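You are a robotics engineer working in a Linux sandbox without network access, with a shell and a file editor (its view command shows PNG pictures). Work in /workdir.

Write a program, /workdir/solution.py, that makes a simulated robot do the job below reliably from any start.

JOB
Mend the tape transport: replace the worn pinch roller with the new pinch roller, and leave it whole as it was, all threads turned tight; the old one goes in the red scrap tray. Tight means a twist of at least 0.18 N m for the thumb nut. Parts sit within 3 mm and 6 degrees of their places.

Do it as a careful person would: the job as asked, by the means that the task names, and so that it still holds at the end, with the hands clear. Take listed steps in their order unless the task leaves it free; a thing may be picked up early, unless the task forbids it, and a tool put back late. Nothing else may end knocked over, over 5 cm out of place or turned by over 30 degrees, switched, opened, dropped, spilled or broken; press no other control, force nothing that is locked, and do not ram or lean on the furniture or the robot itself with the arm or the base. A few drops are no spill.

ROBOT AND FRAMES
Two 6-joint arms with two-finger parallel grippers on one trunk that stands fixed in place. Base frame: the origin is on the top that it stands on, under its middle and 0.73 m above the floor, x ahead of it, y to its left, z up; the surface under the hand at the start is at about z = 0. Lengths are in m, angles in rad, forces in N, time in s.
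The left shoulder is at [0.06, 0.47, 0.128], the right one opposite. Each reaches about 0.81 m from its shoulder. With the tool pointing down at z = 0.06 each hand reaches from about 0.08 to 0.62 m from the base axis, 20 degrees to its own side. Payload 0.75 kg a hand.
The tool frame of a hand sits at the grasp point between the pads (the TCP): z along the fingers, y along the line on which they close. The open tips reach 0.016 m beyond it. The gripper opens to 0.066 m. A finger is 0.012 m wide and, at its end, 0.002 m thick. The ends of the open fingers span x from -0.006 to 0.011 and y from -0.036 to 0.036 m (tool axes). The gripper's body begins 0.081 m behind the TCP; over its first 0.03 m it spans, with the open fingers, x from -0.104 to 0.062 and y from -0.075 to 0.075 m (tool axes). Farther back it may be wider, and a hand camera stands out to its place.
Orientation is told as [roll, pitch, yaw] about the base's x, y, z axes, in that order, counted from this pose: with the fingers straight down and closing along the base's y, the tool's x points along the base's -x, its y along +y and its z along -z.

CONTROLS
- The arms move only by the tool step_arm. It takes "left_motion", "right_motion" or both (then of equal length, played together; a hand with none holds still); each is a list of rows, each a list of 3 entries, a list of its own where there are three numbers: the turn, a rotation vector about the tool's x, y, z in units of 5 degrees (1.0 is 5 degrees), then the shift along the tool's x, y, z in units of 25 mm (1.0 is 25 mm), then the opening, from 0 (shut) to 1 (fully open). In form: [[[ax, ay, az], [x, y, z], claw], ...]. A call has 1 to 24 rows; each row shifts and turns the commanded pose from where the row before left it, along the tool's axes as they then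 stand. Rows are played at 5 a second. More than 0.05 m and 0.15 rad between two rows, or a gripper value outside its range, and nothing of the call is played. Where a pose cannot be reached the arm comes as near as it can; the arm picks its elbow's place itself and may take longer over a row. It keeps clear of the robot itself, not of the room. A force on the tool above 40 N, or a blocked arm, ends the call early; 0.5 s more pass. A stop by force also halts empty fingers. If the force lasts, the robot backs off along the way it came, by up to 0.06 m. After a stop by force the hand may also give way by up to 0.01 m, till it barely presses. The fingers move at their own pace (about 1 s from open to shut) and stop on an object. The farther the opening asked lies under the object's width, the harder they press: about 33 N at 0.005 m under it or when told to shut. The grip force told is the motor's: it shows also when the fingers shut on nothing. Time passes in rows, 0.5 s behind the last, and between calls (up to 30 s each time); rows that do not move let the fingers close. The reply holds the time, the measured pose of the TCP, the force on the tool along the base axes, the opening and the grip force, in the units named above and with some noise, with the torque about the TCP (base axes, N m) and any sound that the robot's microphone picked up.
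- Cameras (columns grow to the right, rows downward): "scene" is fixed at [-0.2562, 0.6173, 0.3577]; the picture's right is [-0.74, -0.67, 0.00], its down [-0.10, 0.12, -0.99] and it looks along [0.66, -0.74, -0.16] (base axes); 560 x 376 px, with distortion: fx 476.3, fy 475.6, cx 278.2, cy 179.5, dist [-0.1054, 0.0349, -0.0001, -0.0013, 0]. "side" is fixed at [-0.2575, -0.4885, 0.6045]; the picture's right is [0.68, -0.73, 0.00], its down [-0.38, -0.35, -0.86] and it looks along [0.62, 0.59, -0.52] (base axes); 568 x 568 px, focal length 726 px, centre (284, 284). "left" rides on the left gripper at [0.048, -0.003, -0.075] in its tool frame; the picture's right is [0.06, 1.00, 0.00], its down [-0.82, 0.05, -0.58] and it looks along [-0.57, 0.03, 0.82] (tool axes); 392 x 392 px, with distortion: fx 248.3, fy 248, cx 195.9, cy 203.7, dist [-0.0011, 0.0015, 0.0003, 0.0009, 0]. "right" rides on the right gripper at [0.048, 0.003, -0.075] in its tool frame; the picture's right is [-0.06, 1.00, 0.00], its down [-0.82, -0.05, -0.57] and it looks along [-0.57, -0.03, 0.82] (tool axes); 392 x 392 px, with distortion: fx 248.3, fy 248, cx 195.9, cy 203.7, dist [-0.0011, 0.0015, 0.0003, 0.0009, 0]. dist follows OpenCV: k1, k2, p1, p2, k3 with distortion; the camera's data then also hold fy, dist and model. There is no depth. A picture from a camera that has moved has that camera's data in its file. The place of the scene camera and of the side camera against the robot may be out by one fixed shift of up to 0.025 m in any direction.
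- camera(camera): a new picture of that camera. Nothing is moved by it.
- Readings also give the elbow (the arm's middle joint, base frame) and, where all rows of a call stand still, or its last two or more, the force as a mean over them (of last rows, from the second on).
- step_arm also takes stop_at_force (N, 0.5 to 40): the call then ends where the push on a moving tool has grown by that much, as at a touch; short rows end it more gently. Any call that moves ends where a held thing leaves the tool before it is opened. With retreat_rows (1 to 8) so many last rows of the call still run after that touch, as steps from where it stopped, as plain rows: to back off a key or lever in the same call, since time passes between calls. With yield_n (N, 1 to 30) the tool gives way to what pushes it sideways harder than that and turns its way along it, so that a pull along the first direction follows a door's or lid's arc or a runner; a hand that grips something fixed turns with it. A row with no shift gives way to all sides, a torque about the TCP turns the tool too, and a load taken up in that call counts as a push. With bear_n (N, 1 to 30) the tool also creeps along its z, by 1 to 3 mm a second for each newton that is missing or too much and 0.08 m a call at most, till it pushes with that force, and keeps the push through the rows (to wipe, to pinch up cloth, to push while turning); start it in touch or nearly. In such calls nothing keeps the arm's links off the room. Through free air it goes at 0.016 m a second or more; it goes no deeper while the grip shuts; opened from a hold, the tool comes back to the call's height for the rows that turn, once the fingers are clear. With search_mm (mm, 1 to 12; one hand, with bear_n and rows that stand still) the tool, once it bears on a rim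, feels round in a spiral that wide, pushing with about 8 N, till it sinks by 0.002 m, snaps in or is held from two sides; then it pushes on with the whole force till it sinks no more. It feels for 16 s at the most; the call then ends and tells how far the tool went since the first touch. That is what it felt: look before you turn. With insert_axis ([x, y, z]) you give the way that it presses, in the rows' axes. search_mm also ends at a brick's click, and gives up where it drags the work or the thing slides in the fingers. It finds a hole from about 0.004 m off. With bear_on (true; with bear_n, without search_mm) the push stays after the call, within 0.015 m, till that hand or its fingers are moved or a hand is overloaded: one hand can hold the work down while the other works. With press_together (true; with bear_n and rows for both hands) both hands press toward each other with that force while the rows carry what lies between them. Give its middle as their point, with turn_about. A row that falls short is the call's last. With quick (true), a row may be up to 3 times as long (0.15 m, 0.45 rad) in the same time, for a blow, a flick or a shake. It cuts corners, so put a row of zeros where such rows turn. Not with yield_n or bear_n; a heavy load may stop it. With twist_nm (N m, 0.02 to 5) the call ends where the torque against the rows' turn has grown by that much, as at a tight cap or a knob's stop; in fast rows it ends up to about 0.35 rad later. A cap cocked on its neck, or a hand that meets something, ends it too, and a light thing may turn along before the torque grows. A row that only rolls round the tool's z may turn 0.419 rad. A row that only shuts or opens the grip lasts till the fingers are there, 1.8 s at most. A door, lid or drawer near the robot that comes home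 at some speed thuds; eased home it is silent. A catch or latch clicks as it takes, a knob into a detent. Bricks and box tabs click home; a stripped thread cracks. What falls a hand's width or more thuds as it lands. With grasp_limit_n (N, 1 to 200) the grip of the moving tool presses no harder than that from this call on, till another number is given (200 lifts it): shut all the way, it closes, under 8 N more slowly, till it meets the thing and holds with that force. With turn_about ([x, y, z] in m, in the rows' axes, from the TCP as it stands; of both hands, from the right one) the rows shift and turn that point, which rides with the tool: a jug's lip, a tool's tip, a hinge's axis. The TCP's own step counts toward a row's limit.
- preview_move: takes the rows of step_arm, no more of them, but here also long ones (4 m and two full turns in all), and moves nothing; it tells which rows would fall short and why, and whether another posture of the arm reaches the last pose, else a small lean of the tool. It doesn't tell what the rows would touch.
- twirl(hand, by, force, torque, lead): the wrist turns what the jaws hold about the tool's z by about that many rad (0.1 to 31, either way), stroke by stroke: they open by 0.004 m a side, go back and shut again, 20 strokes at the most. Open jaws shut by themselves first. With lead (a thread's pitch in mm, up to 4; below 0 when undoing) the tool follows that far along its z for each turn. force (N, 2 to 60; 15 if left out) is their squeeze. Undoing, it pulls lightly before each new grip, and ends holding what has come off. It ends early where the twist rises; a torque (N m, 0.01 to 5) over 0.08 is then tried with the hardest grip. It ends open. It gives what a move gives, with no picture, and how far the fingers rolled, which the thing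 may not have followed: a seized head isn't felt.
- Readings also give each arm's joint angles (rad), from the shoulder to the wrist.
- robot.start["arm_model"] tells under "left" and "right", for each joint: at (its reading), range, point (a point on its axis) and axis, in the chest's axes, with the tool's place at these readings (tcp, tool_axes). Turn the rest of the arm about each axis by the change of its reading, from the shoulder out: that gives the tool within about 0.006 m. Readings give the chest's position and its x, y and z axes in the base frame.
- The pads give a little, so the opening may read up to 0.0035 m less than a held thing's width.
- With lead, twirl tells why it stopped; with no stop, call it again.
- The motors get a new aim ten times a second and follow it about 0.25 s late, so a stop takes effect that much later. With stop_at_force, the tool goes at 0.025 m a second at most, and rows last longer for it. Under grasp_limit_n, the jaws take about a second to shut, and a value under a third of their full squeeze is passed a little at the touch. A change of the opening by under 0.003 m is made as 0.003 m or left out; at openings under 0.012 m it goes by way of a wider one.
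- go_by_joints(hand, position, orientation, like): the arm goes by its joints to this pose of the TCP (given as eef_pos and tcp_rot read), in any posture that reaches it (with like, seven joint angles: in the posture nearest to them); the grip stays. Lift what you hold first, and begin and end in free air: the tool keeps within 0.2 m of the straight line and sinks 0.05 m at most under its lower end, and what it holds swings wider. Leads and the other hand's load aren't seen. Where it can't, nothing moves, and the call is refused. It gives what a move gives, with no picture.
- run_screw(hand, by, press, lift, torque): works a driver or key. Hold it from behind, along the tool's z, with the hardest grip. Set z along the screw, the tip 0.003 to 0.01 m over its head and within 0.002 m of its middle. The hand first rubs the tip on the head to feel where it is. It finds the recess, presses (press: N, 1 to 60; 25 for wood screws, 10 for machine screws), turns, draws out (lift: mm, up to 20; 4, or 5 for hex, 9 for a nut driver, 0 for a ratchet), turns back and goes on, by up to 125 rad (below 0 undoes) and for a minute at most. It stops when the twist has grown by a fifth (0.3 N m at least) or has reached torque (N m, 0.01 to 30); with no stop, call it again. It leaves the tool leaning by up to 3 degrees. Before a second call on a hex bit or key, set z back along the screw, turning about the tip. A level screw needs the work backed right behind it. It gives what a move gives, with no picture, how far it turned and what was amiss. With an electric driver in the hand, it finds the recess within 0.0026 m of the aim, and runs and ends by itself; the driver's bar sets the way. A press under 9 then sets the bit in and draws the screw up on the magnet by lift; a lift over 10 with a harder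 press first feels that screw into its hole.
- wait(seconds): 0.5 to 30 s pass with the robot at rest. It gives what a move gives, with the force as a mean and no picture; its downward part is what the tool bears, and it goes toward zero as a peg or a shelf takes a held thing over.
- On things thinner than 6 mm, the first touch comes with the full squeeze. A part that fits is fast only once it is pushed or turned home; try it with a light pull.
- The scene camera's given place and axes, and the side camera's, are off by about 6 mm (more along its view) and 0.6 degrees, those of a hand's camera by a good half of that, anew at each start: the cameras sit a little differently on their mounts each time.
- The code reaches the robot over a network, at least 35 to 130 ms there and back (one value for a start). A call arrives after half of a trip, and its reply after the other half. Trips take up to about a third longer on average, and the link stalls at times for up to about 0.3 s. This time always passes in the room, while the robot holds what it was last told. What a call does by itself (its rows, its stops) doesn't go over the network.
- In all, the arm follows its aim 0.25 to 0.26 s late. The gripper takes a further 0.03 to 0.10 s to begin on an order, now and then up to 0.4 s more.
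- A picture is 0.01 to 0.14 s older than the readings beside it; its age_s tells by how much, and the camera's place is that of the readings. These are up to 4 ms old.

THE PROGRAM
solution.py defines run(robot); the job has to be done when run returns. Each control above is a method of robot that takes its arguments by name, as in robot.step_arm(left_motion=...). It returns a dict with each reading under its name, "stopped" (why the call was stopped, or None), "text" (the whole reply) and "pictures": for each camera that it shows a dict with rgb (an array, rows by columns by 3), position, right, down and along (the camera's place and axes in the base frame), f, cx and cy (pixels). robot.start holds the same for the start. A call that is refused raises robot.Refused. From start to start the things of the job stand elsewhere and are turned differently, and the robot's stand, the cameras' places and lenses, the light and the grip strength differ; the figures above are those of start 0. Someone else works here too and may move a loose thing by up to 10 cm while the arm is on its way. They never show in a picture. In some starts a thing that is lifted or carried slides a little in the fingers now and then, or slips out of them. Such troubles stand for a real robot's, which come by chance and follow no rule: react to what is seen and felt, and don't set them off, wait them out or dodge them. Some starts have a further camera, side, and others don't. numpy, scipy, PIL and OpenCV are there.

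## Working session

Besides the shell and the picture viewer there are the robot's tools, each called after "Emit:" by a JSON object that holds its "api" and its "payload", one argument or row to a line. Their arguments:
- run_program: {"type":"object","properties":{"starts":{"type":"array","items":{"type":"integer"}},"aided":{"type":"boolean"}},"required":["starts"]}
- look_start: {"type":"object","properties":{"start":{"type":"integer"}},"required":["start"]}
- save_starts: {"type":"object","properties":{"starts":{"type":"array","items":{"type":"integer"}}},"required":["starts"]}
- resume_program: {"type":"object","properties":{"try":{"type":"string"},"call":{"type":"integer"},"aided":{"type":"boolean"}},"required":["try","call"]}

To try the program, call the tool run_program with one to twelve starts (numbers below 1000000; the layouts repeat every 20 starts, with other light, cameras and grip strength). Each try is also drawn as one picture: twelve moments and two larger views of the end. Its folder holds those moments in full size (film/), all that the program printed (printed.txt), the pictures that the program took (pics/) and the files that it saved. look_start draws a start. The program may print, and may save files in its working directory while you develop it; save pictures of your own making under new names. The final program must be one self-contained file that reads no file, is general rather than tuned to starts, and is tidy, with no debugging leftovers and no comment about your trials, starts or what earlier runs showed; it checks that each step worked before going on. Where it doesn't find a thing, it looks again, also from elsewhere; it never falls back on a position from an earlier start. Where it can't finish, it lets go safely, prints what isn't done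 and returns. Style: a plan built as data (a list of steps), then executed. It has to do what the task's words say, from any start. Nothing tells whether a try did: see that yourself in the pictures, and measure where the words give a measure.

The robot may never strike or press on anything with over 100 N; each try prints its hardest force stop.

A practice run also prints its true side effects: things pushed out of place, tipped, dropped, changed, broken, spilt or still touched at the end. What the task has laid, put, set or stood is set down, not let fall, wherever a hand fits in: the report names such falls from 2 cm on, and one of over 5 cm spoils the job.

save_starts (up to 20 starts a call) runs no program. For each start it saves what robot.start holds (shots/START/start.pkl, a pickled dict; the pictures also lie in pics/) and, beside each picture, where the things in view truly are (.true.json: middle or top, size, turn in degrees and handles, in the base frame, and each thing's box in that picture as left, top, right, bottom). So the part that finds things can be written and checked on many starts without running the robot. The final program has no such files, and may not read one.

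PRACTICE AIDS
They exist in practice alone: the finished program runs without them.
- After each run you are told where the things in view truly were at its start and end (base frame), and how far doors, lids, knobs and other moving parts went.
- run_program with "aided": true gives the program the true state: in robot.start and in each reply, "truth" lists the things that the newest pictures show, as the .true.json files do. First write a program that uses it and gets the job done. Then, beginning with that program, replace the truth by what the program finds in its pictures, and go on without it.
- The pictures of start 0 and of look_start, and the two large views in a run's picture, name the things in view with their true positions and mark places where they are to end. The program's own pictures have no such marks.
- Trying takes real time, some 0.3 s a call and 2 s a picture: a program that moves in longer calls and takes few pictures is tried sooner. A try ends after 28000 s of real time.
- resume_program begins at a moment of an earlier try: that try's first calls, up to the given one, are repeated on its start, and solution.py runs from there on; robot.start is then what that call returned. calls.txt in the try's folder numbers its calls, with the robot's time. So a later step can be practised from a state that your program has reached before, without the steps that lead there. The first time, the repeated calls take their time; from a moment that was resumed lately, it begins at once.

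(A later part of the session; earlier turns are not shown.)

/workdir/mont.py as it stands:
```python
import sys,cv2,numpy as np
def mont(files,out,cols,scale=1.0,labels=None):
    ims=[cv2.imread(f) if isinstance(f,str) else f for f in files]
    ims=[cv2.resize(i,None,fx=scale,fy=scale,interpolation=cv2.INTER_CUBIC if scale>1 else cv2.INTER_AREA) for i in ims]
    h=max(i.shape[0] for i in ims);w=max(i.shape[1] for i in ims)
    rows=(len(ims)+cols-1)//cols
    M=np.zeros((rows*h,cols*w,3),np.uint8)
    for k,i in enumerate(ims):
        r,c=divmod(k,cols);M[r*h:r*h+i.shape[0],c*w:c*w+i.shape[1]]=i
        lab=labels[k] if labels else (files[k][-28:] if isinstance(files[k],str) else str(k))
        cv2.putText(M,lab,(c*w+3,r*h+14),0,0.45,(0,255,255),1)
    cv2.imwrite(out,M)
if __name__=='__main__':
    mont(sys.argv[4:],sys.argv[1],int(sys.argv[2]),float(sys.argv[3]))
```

View /workdir/v/a.png

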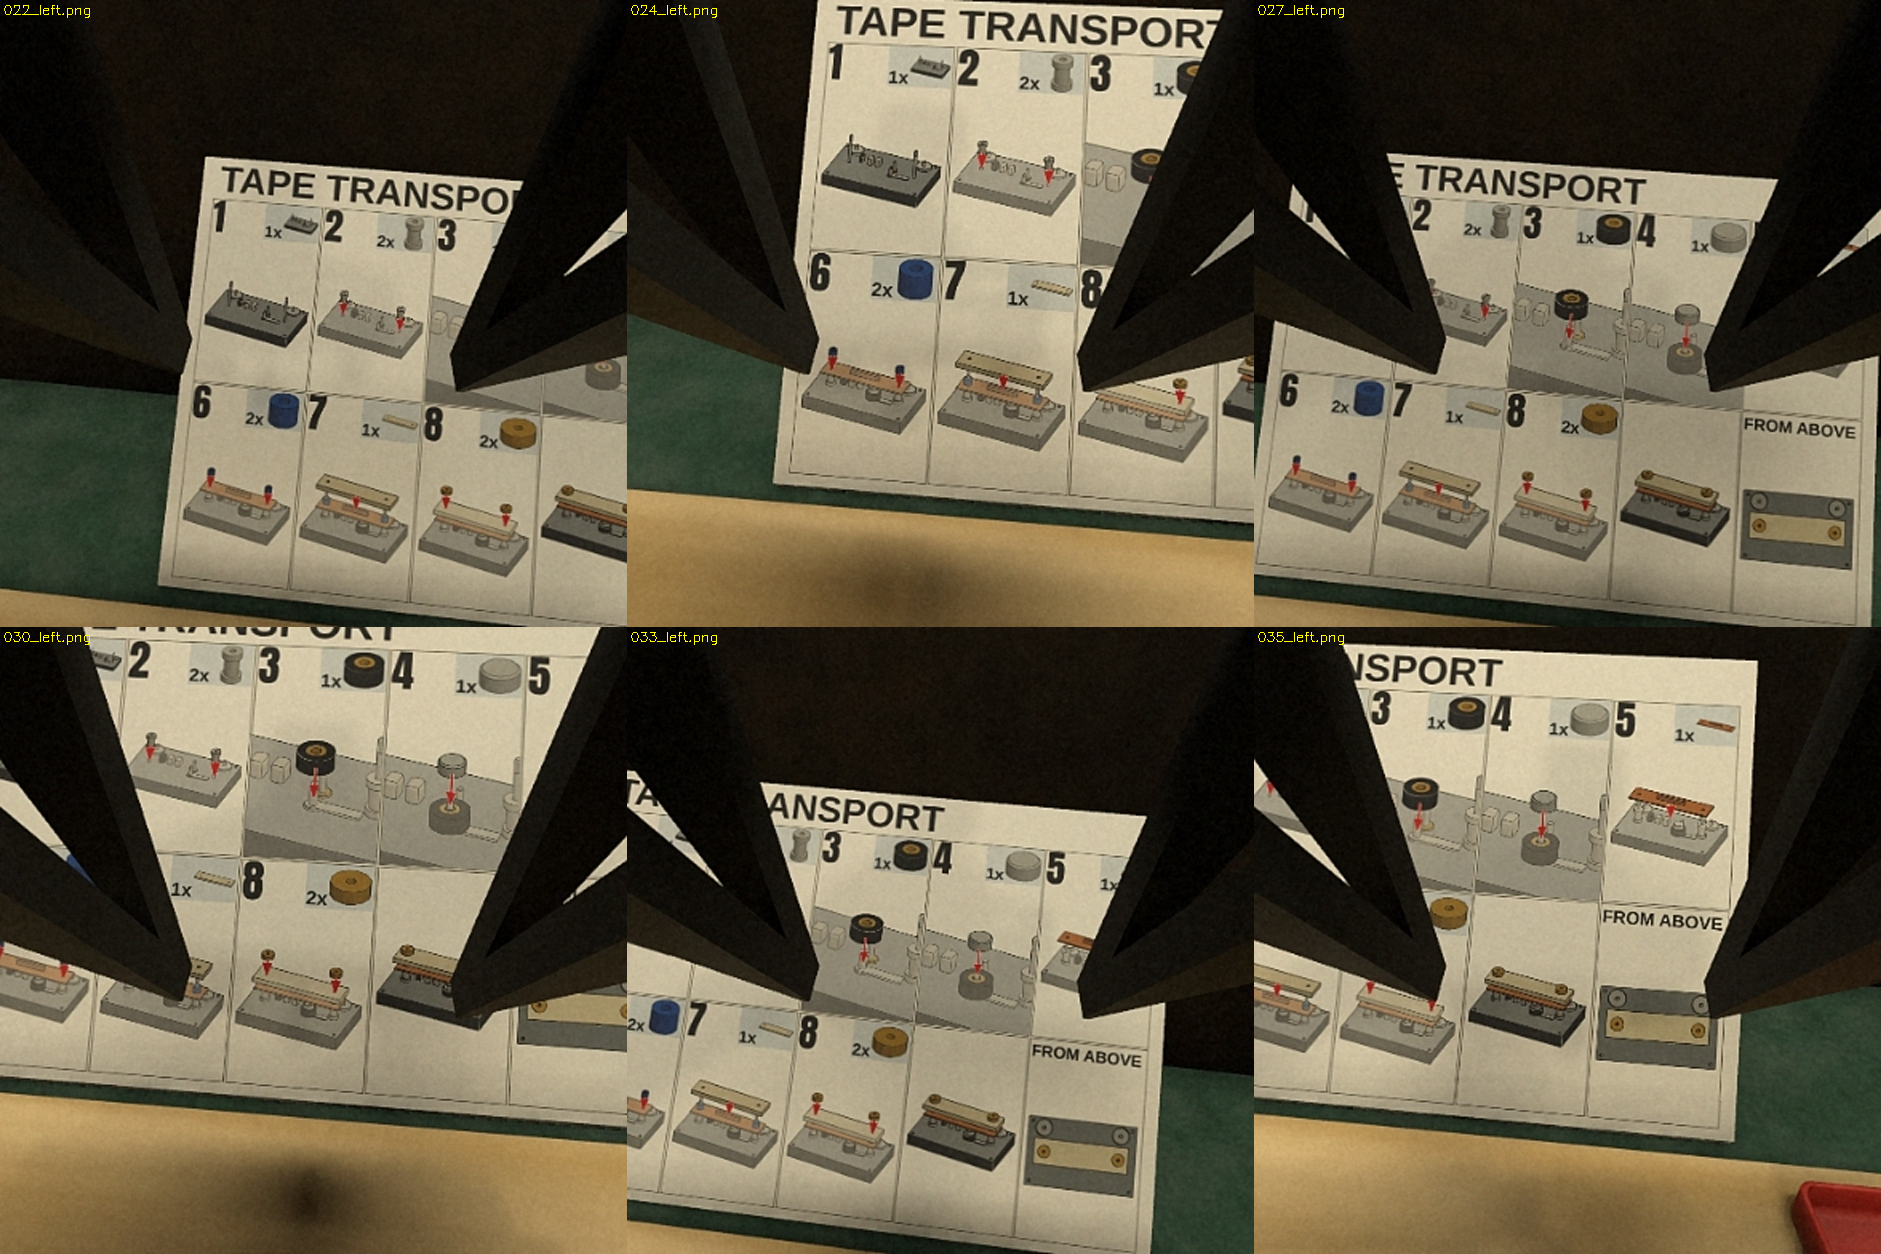

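View /workdir/v/b.png

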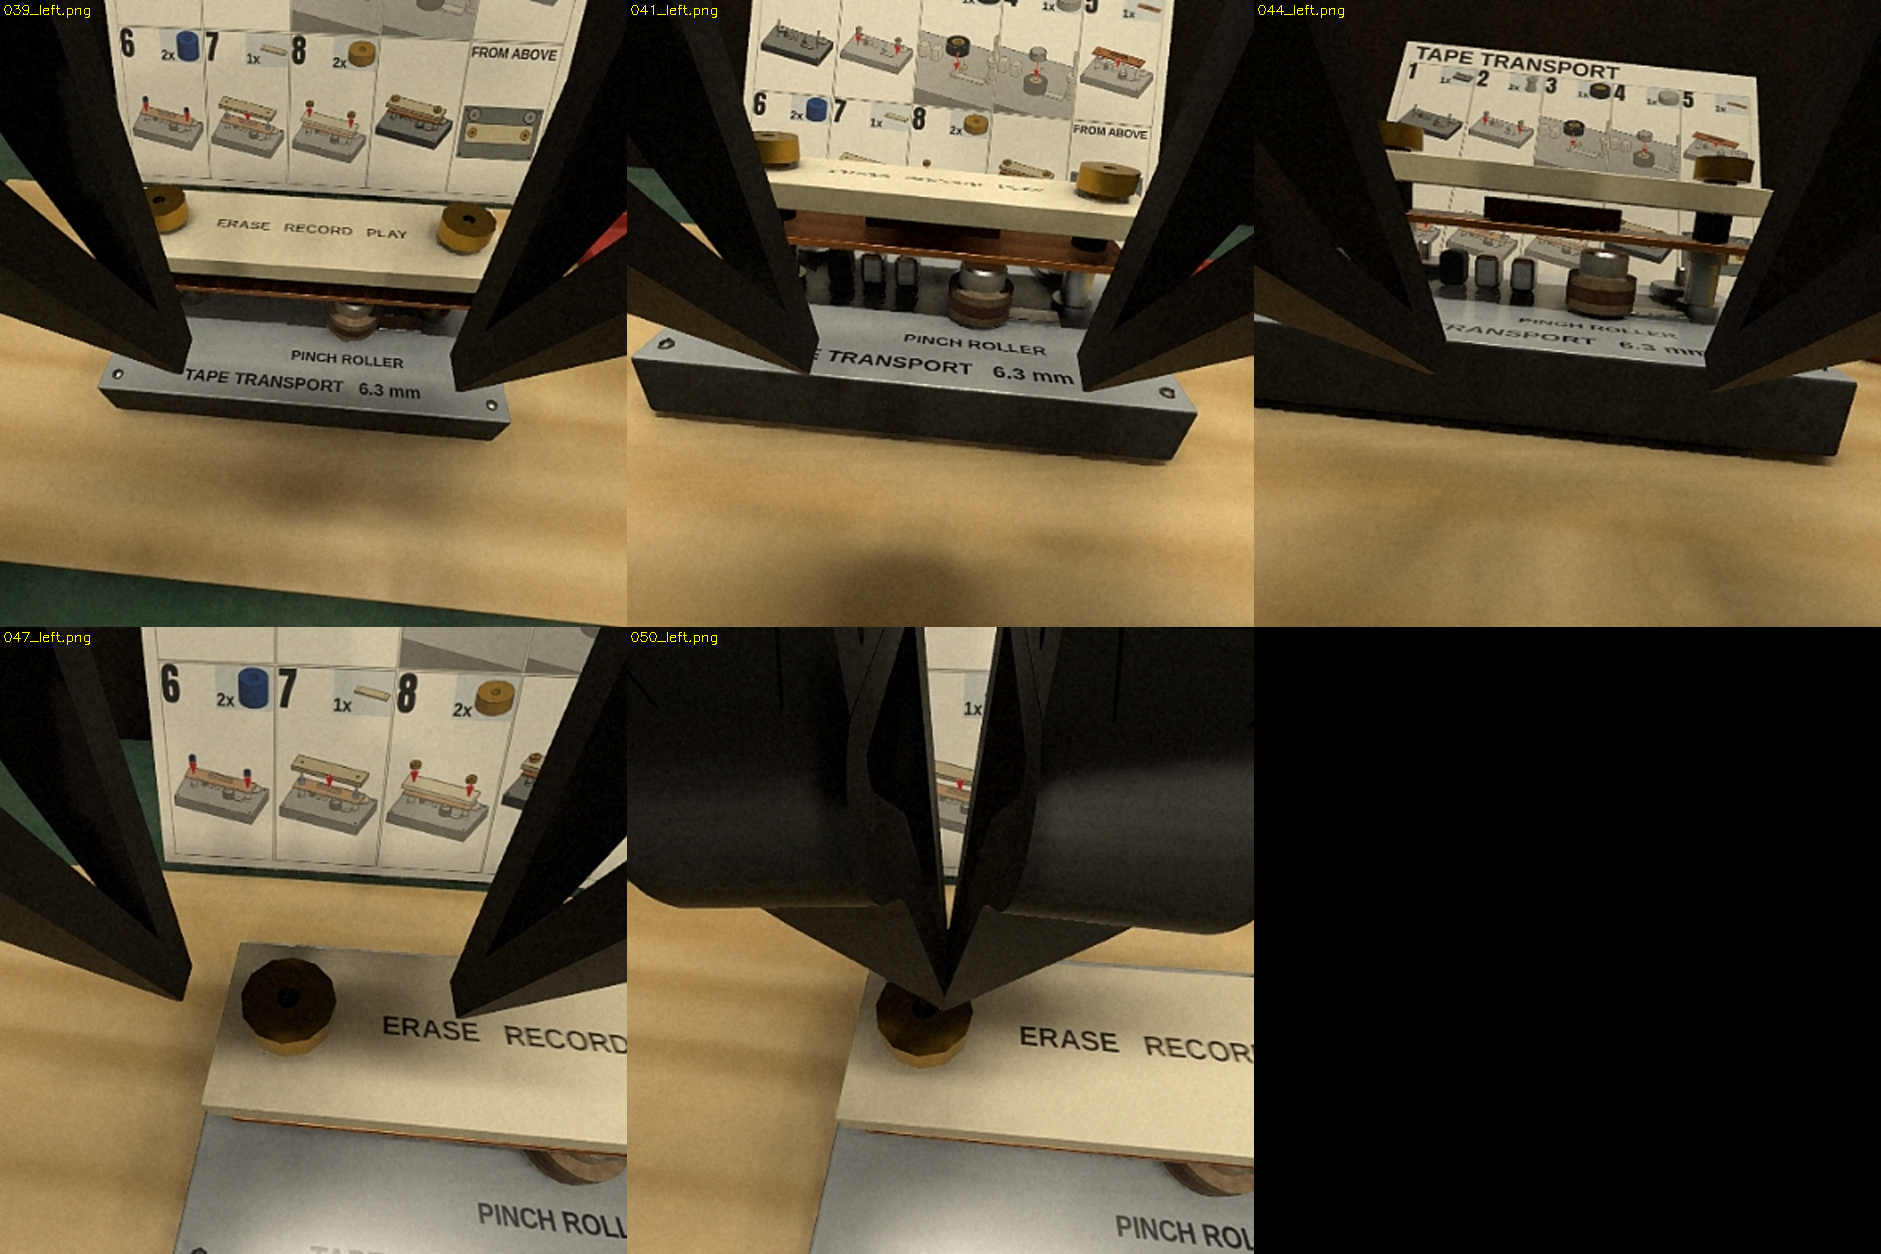

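```bash
cd /workdir
cat > dev.py <<'E'
import numpy as np, pickle
from scipy.spatial.transform import Rotation as Rot
R0=np.diag([-1.,1,-1])
def Rrpy(r): return Rot.from_euler('xyz',r).as_matrix()@R0
def rpy(R): return Rot.from_matrix(R@R0).as_euler('xyz')
def T(R,p):
    M=np.eye(4);M[:3,:3]=R;M[:3,3]=p;return M
class Log:
    def __init__(s,robot):
        s.robot=robot;s.start=robot.start;s.Refused=robot.Refused;s.log=[('start',{},robot.start,None)];s.note=None
    def __getattr__(s,n):
        def f(**k):
            r=getattr(s.robot,n)(**k);s.log.append((n,k,r,pickle.loads(pickle.dumps(s.note))));return r
        return f
    def save(s): pickle.dump(s.log,open('log.pkl','wb'))
class Kin:
    def __init__(s,start,h):
        m=start['arm_model'][h];ix=[0,1,3,4,5,6];c=np.array(start['chest position'])
        s.q0=np.array(m['at'])[ix];s.ax=np.array(m['axis'])[ix];s.ax/=np.linalg.norm(s.ax,axis=1)[:,None];s.pt=np.array(m['point'])[ix]+c
        s.M=T(Rot.from_matrix(np.array(m['tool_axes']).T).as_matrix(),np.array(m['tcp'])+c)
    def fk(s,q,jac=False):
        A=np.eye(4);ax=[];pt=[]
        for a,p,d in zip(s.ax,s.pt,q-s.q0):
            ax.append(A[:3,:3]@a);pt.append(A[:3,:3]@p+A[:3,3])
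            R=Rot.from_rotvec(a*d).as_matrix();A=A@T(R,p-R@p)
        A=A@s.M
        if not jac: return A
        ax=np.array(ax);return A,np.vstack([np.cross(ax,A[:3,3]-np.array(pt)).T,ax.T])
    def ik(s,P,q):
        q=np.array(q,float)
        for i in range(30):
            A,J=s.fk(q,True);e=np.r_[P[:3,3]-A[:3,3],Rot.from_matrix(P[:3,:3]@A[:3,:3].T).as_rotvec()]
            if np.abs(e).max()<1e-7:break
            d=np.linalg.solve(J.T@J+1e-8*np.eye(6),J.T@e);q+=d*min(1,0.3/np.abs(d).max())
        return q
def pose(r,h): return T(Rrpy(r[h+'_tcp_rot']),r[h+'_eef_pos'])
def joints(r,h): return np.array(r[h+'_joint angles'])[[0,1,3,4,5,6]]
def rows_to(A,B,g,step=0.025,ang=0.1,nmin=1):
    rv=Rot.from_matrix(A[:3,:3].T@B[:3,:3]).as_rotvec();d=B[:3,3]-A[:3,3]
    n=int(max(nmin,np.ceil(np.linalg.norm(d)/step),np.ceil(np.linalg.norm(rv)/ang)))
    rows=[];Rc=A[:3,:3]
    for i in range(n):
        rows.append([(np.degrees(rv/n)/5).tolist(),(Rc.T@d/n/0.025).tolist(),g]);Rc=Rc@Rot.from_rotvec(rv/n).as_matrix()
    return rows
E
cat > solution.py <<'E'
import sys; sys.path.insert(0,'/workdir')
from dev import *
def run(robot):
    robot=Log(robot)
    try: go(robot)
    finally: robot.save()
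def go(robot):
    rng=np.random.default_rng(0)
    Y=[t for t in robot.start['truth'] if t['name']=='tape transport'][0]['centre'][1]
    C={h:pose(robot.start,h) for h in('left','right')}
    for h in C: C[h][:3,:3]=R0
    robot.note=C
    print(robot.preview_move(left_motion=[[[0,0,0],[0,0,1],1],[[0,0,0],[-30,0,0],1]]))
    def mv(h,p,r=(0,0,0),hold=0):
        B=T(Rrpy(r),p);rows=rows_to(C[h],B,1);C[h]=B
        return robot.step_arm(**{h+'_motion':rows+[[[0,0,0],[0,0,0],1]]*hold})
    mv('right',[0.25,-0.25,0.25])
    for h,ys in(('left',(0.25,0.172,0.09,0.04)),('right',(-0.1,-0.04))):
        for y in ys:
            for x,z,r in((0.33,0.22,(0,0,0)),(0.335,0.165,(0,0,0)),(0.28,0.18,(0,0,0)),(0.335,0.19,(0,0,-1.57 if h=='left' else 1.57)),(0.335,0.19,(0,0,1.2 if h=='left' else -1.2))):
                mv(h,[x,y,z],r);robot.camera(camera=h)
        p=np.array([0.32,ys[1],0.18]);mv(h,p)
        robot.wait(seconds=2);robot.wait(seconds=5)
        for ax in range(3):
            for sgn in (1,-1,-1,1):
                for i in range(5):
                    p[ax]+=sgn*0.002;mv(h,p)
        for i in range(25):
            mv(h,p+rng.normal(0,0.008,3),rng.normal(0,0.03,3))
        robot.wait(seconds=2);robot.wait(seconds=5)
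        if h=='left': mv('left',[0.25,0.3,0.25])
E
```

```text
(no output)
```

Emit:
{"api": "run_program", "payload": {
  "starts": [0,1],
  "aided": true
}}

```text
start 0: the program crashed; ended at 10 s after 11 calls; force stops 0; side effects: none; picture: runs/003_start0/film.png
truly, at the start (base frame, m): tape guide middle [0.335, 0.172, 0.063], turned -90.0 degrees; tape guide middle [0.335, 0.008, 0.063], turned -90.0 degrees; new pinch roller middle [0.246, -0.205, 0.017], turned -21.0 degrees; roller cap middle [0.321, 0.062, 0.07], turned -90.0 degrees; head shield middle [0.335, 0.09, 0.088], turned -90.0 degrees; cover spacer middle [0.335, 0.172, 0.092], turned -90.0 degrees; head cover middle [0.335, 0.09, 0.105], turned -90.0 degrees; thumb nut middle [0.335, 0.172, 0.118], turned -90.0 degrees; thumb nut middle [0.335, 0.008, 0.118], turned -90.0 degrees; worn pinch roller middle [0.321, 0.062, 0.056], turned -90.0 degrees; scrap top [0.43, -0.175, 0.013], turned -90.0 degrees; tape transport middle [0.335, 0.09, 0.066], turned -90.0 degrees; tape transport work board middle [0.335, 0.09, 0.005], turned -90.0 degrees; red scrap tray middle [0.43, -0.175, 0.02], turned -90.0 degrees; tape transport leaflet middle [0.605, 0.09, 0.133], turned -90.0 degrees
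truly, at the end (base frame, m): tape guide middle [0.335, 0.172, 0.063], turned -90.0 degrees; tape guide middle [0.335, 0.008, 0.063], turned -90.0 degrees; new pinch roller middle [0.246, -0.205, 0.017], turned -21.0 degrees; roller cap middle [0.321, 0.062, 0.07], turned -90.0 degrees; head shield middle [0.335, 0.09, 0.088], turned -90.0 degrees; cover spacer middle [0.335, 0.172, 0.092], turned -90.0 degrees; head cover middle [0.335, 0.09, 0.105], turned -90.0 degrees; thumb nut middle [0.335, 0.172, 0.118], turned -90.0 degrees; thumb nut middle [0.335, 0.008, 0.118], turned -90.0 degrees; worn pinch roller middle [0.321, 0.062, 0.056], turned -90.0 degrees; scrap top [0.43, -0.175, 0.013], turned -90.0 degrees; tape transport middle [0.335, 0.09, 0.066], turned -90.0 degrees; tape transport work board middle [0.335, 0.09, 0.005], turned -90.0 degrees; yellow choir t-shirt middle [0.28, -0.454, 0.033], its own corners (two of the hem, then the upper outer ends) [[0.214, -0.457, 0.002], [0.271, -0.459, 0.001], [0.308, -0.552, 0.001], [0.223, -0.376, 0.006]], the middle of its top edge [0.362, -0.46, 0.002], 20% lying open; red scrap tray middle [0.43, -0.175, 0.02], turned -90.0 degrees; tape transport leaflet middle [0.605, 0.09, 0.133], turned -90.0 degrees
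 'size': [0.2, 0.052, 0.015], 'yaw': -90.0, 'tilt': 0, 'foot_top_z': [0.081, 0.096]}, {'name': 'cover spacer', 'centre': [0.335, 0.172, 0.092], 'size': [0.018, 0.017, 0.014], 'yaw': -90.0, 'tilt': 0, 'foot_top_z': [0.085, 0.099]}, {'name': 'head cover', 'centre': [0.335, 0.09, 0.105], 'size': [0.208, 0.056, 0.012], 'yaw': -90.0, 'tilt': 0, 'foot_top_z': [0.099, 0.111]}, {'name': 'thumb nut', 'centre': [0.335, 0.172, 0.118], 'size': [0.028, 0.028, 0.014], 'yaw': -90.0, 'tilt': 0, 'foot_top_z': [0.111, 0.125]}, {'name': 'thumb nut', 'centre': [0.335, 0.008, 0.118], 'size': [0.028, 0.028, 0.014], 'yaw': -90.0, 'tilt': 0, 'foot_top_z': [0.111, 0.125]}, {'name': 'worn pinch roller', 'centre': [0.321, 0.062, 0.056], 'size': [0.034, 0.034, 0.016], 'yaw': -90.0, 'tilt': 0, 'foot_top_z': [0.048, 0.064]}, {'name': 'scrap', 'top': [0.43, -0.175, 0.013], 'size': [0.079, 0.079], 'yaw': -90.0}, {'name': 'tape transport', 'centre': [0.335, 0.09, 0.066], 'size': [0.24, 0.15, 0.113], 'yaw': -90.0, 'tilt': 0, 'foot_top_z': [0.009, 0.122]}, {'name': 'tape transport work board', 'centre': [0.335, 0.09, 0.005], 'size': [0.66, 0.32, 0.009], 'yaw': -90.0, 'tilt': 0, 'foot_top_z': [0.0, 0.009]}, {'name': 'red scrap tray', 'centre': [0.43, -0.175, 0.02], 'size': [0.085, 0.085, 0.022], 'yaw': -90.0, 'tilt': 0, 'foot_top_z': [0.009, 0.031]}, {'name': 'tape transport leaflet', 'centre': [0.605, 0.09, 0.133], 'size': [0.42, 0.193, 0.265], 'yaw': -90.0, 'tilt': 0, 'foot_top_z': [0.0, 0.265]}], 'pictures': {}}
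Traceback (most recent call last):
  File "solution.py", line 5, in run
    try: go(robot)
         ~~^^^^^^^
  File "solution.py", line 21, in go
    mv(h,[x,y,z],r);robot.camera(camera=h)
    ~~^^^^^^^^^^^^^
  File "solution.py", line 16, in mv
    return robot.step_arm(**{h+'_motion':rows+[[[0,0,0],[0,0,0],1]]*hold})
           ~~~~~~~~~~~~~~^^^^^^^^^^^^^^^^^^^^^^^^^^^^^^^^^^^^^^^^^^^^^^^^^
  File "/workdir/dev.py", line 13, in f
    r=getattr(s.robot,n)(**k);s.log.append((n,k,r,pickle.loads(pickle.dumps(s.note))));return r
Refused: the rows must be a list of 1 to 24 entries

start 1: the program crashed; ended at 10 s after 11 calls; force stops 0; side effects: none; picture: runs/003_start1/film.png
truly, at the start (base frame, m): tape guide middle [0.335, 0.172, 0.063], turned -90.0 degrees; tape guide middle [0.335, 0.008, 0.063], turned -90.0 degrees; new pinch roller middle [0.23, -0.085, 0.017], turned -164.0 degrees; roller cap middle [0.321, 0.062, 0.07], turned -90.0 degrees; head shield middle [0.335, 0.09, 0.088], turned -90.0 degrees; cover spacer middle [0.335, 0.008, 0.092], turned -90.0 degrees; head cover middle [0.335, 0.09, 0.105], turned -90.0 degrees; thumb nut middle [0.335, 0.172, 0.118], turned -90.0 degrees; thumb nut middle [0.335, 0.008, 0.118], turned -90.0 degrees; worn pinch roller middle [0.321, 0.062, 0.056], turned -90.0 degrees; scrap top [0.43, -0.175, 0.013], turned -90.0 degrees; tape transport middle [0.335, 0.09, 0.066], turned -90.0 degrees; tape transport work board middle [0.335, 0.09, 0.005], turned -90.0 degrees; red scrap tray middle [0.43, -0.175, 0.02], turned -90.0 degrees; tape transport leaflet middle [0.605, 0.09, 0.133], turned -90.0 degrees
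truly, at the end (base frame, m): tape guide middle [0.335, 0.172, 0.063], turned -90.0 degrees; tape guide middle [0.335, 0.008, 0.063], turned -90.0 degrees; new pinch roller middle [0.23, -0.085, 0.017], turned -164.0 degrees; roller cap middle [0.321, 0.062, 0.07], turned -90.0 degrees; head shield middle [0.335, 0.09, 0.088], turned -90.0 degrees; cover spacer middle [0.335, 0.008, 0.092], turned -90.0 degrees; head cover middle [0.335, 0.09, 0.105], turned -90.0 degrees; thumb nut middle [0.335, 0.172, 0.118], turned -90.0 degrees; thumb nut middle [0.335, 0.008, 0.118], turned -90.0 degrees; worn pinch roller middle [0.321, 0.062, 0.056], turned -90.0 degrees; scrap top [0.43, -0.175, 0.013], turned -90.0 degrees; tape transport middle [0.335, 0.09, 0.066], turned -90.0 degrees; tape transport work board middle [0.335, 0.09, 0.005], turned -90.0 degrees; yellow choir t-shirt middle [0.28, -0.454, 0.033], its own corners (two of the hem, then the upper outer ends) [[0.214, -0.457, 0.002], [0.27, -0.459, 0.001], [0.308, -0.553, 0.001], [0.222, -0.376, 0.006]], the middle of its top edge [0.362, -0.46, 0.002], 20% lying open; red scrap tray middle [0.43, -0.175, 0.02], turned -90.0 degrees; tape transport leaflet middle [0.605, 0.09, 0.133], turned -90.0 degrees
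 'size': [0.2, 0.052, 0.015], 'yaw': -90.0, 'tilt': 0, 'foot_top_z': [0.081, 0.096]}, {'name': 'cover spacer', 'centre': [0.335, 0.008, 0.092], 'size': [0.018, 0.017, 0.014], 'yaw': -90.0, 'tilt': 0, 'foot_top_z': [0.085, 0.099]}, {'name': 'head cover', 'centre': [0.335, 0.09, 0.105], 'size': [0.208, 0.056, 0.012], 'yaw': -90.0, 'tilt': 0, 'foot_top_z': [0.099, 0.111]}, {'name': 'thumb nut', 'centre': [0.335, 0.172, 0.118], 'size': [0.028, 0.028, 0.014], 'yaw': -90.0, 'tilt': 0, 'foot_top_z': [0.111, 0.125]}, {'name': 'thumb nut', 'centre': [0.335, 0.008, 0.118], 'size': [0.028, 0.028, 0.014], 'yaw': -90.0, 'tilt': 0, 'foot_top_z': [0.111, 0.125]}, {'name': 'worn pinch roller', 'centre': [0.321, 0.062, 0.056], 'size': [0.034, 0.034, 0.016], 'yaw': -90.0, 'tilt': 0, 'foot_top_z': [0.048, 0.064]}, {'name': 'scrap', 'top': [0.43, -0.175, 0.013], 'size': [0.079, 0.079], 'yaw': -90.0}, {'name': 'tape transport', 'centre': [0.335, 0.09, 0.066], 'size': [0.24, 0.15, 0.113], 'yaw': -90.0, 'tilt': 0, 'foot_top_z': [0.009, 0.122]}, {'name': 'tape transport work board', 'centre': [0.335, 0.09, 0.005], 'size': [0.66, 0.32, 0.009], 'yaw': -90.0, 'tilt': 0, 'foot_top_z': [0.0, 0.009]}, {'name': 'red scrap tray', 'centre': [0.43, -0.175, 0.02], 'size': [0.085, 0.085, 0.022], 'yaw': -90.0, 'tilt': 0, 'foot_top_z': [0.009, 0.031]}, {'name': 'tape transport leaflet', 'centre': [0.605, 0.09, 0.133], 'size': [0.42, 0.193, 0.265], 'yaw': -90.0, 'tilt': 0, 'foot_top_z': [0.0, 0.265]}], 'pictures': {}}
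Traceback (most recent call last):
  File "solution.py", line 5, in run
    try: go(robot)
         ~~^^^^^^^
  File "solution.py", line 21, in go
    mv(h,[x,y,z],r);robot.camera(camera=h)
    ~~^^^^^^^^^^^^^
  File "solution.py", line 16, in mv
    return robot.step_arm(**{h+'_motion':rows+[[[0,0,0],[0,0,0],1]]*hold})
           ~~~~~~~~~~~~~~^^^^^^^^^^^^^^^^^^^^^^^^^^^^^^^^^^^^^^^^^^^^^^^^^
  File "/workdir/dev.py", line 13, in f
    r=getattr(s.robot,n)(**k);s.log.append((n,k,r,pickle.loads(pickle.dumps(s.note))));return r
Refused: the rows must be a list of 1 to 24 entries
```

```bash
cd /workdir; head -c 700 runs/003_start0/printed.txt; sed -i 's/step=0.025,ang=0.1,/step=0.025,ang=0.14,/' dev.py; sed -i '/preview_move/d' solution.py
```

```text
{'stopped': None, 'text': 'left hand would fall short: row 2 (row 2: the arm is stretched; short by 0.56 m and 0.0 rad; no clear posture reaches the last pose from here)', 'left hand would fall short': 'row 2 (row 2: the arm is stretched; short by 0.56 m and 0.0 rad; no clear posture reaches the last pose from here)', 'truth': [{'name': 'tape guide', 'centre': [0.335, 0.172, 0.063], 'size': [0.022, 0.021, 0.036], 'yaw': -90.0, 'tilt': 0, 'foot_top_z': [0.045, 0.081]}, {'name': 'tape guide', 'centre': [0.335, 0.008, 0.063], 'size': [0.022, 0.021, 0.036], 'yaw': -90.0, 'tilt': 0, 'foot_top_z': [0.045, 0.081]}, {'name': 'new pinch roller', 'centre': [0.246, -0.205, 0.017], 'size': [0.034, 0.034
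```

Emit:
{"api": "run_program", "payload": {
  "starts": [0,1],
  "aided": true
}}

```text
start 0: the program ran to its end; ended at 254 s after 242 calls; force stops 0; side effects: none; picture: runs/004_start0/film.png
truly, at the start (base frame, m): tape guide middle [0.335, 0.172, 0.063], turned -90.0 degrees; tape guide middle [0.335, 0.008, 0.063], turned -90.0 degrees; new pinch roller middle [0.246, -0.205, 0.017], turned -21.0 degrees; roller cap middle [0.321, 0.062, 0.07], turned -90.0 degrees; head shield middle [0.335, 0.09, 0.088], turned -90.0 degrees; cover spacer middle [0.335, 0.172, 0.092], turned -90.0 degrees; head cover middle [0.335, 0.09, 0.105], turned -90.0 degrees; thumb nut middle [0.335, 0.172, 0.118], turned -90.0 degrees; thumb nut middle [0.335, 0.008, 0.118], turned -90.0 degrees; worn pinch roller middle [0.321, 0.062, 0.056], turned -90.0 degrees; scrap top [0.43, -0.175, 0.013], turned -90.0 degrees; tape transport middle [0.335, 0.09, 0.066], turned -90.0 degrees; tape transport work board middle [0.335, 0.09, 0.005], turned -90.0 degrees; red scrap tray middle [0.43, -0.175, 0.02], turned -90.0 degrees; tape transport leaflet middle [0.605, 0.09, 0.133], turned -90.0 degrees
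truly, at the end (base frame, m): tape guide middle [0.335, 0.172, 0.063], turned -90.0 degrees; tape guide middle [0.335, 0.008, 0.063], turned -90.0 degrees; new pinch roller middle [0.246, -0.205, 0.017], turned -21.0 degrees; roller cap middle [0.321, 0.062, 0.07], turned -90.0 degrees; head shield middle [0.335, 0.09, 0.088], turned -90.0 degrees; cover spacer middle [0.335, 0.172, 0.092], turned -90.0 degrees; head cover middle [0.335, 0.09, 0.105], turned -90.0 degrees; thumb nut middle [0.335, 0.172, 0.118], turned -90.0 degrees; thumb nut middle [0.335, 0.008, 0.118], turned -90.0 degrees; worn pinch roller middle [0.321, 0.062, 0.056], turned -90.0 degrees; scrap top [0.43, -0.175, 0.013], turned -90.0 degrees; tape transport middle [0.335, 0.09, 0.066], turned -90.0 degrees; tape transport work board middle [0.335, 0.09, 0.005], turned -90.0 degrees; red scrap tray middle [0.43, -0.175, 0.02], turned -90.0 degrees; tape transport leaflet middle [0.605, 0.09, 0.133], turned -90.0 degrees; orange record cloth middle [0.278, 0.613, 0.02], its own corners [[0.265, 0.605, 0.001], [0.205, 0.541, 0.006], [0.345, 0.55, 0.001], [0.32, 0.688, 0.001]], 29% lying open

start 1: the program ran to its end; ended at 248 s after 242 calls; force stops 0; side effects: none; picture: runs/004_start1/film.png
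truly, at the start (base frame, m): tape guide middle [0.335, 0.172, 0.063], turned -90.0 degrees; tape guide middle [0.335, 0.008, 0.063], turned -90.0 degrees; new pinch roller middle [0.23, -0.085, 0.017], turned -164.0 degrees; roller cap middle [0.321, 0.062, 0.07], turned -90.0 degrees; head shield middle [0.335, 0.09, 0.088], turned -90.0 degrees; cover spacer middle [0.335, 0.008, 0.092], turned -90.0 degrees; head cover middle [0.335, 0.09, 0.105], turned -90.0 degrees; thumb nut middle [0.335, 0.172, 0.118], turned -90.0 degrees; thumb nut middle [0.335, 0.008, 0.118], turned -90.0 degrees; worn pinch roller middle [0.321, 0.062, 0.056], turned -90.0 degrees; scrap top [0.43, -0.175, 0.013], turned -90.0 degrees; tape transport middle [0.335, 0.09, 0.066], turned -90.0 degrees; tape transport work board middle [0.335, 0.09, 0.005], turned -90.0 degrees; red scrap tray middle [0.43, -0.175, 0.02], turned -90.0 degrees; tape transport leaflet middle [0.605, 0.09, 0.133], turned -90.0 degrees
truly, at the end (base frame, m): tape guide middle [0.335, 0.172, 0.063], turned -90.0 degrees; tape guide middle [0.335, 0.008, 0.063], turned -90.0 degrees; new pinch roller middle [0.23, -0.085, 0.017], turned -164.0 degrees; roller cap middle [0.321, 0.062, 0.07], turned -90.0 degrees; head shield middle [0.335, 0.09, 0.088], turned -90.0 degrees; cover spacer middle [0.335, 0.008, 0.092], turned -90.0 degrees; head cover middle [0.335, 0.09, 0.105], turned -90.0 degrees; thumb nut middle [0.335, 0.172, 0.118], turned -90.0 degrees; thumb nut middle [0.335, 0.008, 0.118], turned -90.0 degrees; worn pinch roller middle [0.321, 0.062, 0.056], turned -90.0 degrees; scrap top [0.43, -0.175, 0.013], turned -90.0 degrees; tape transport middle [0.335, 0.09, 0.066], turned -90.0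 degrees; tape transport work board middle [0.335, 0.09, 0.005], turned -90.0 degrees; red scrap tray middle [0.43, -0.175, 0.02], turned -90.0 degrees; tape transport leaflet middle [0.605, 0.09, 0.133], turned -90.0 degrees; orange record cloth middle [0.278, 0.613, 0.02], its own corners [[0.265, 0.605, 0.001], [0.205, 0.541, 0.006], [0.345, 0.55, 0.001], [0.32, 0.688, 0.001]], 29% lying open
```

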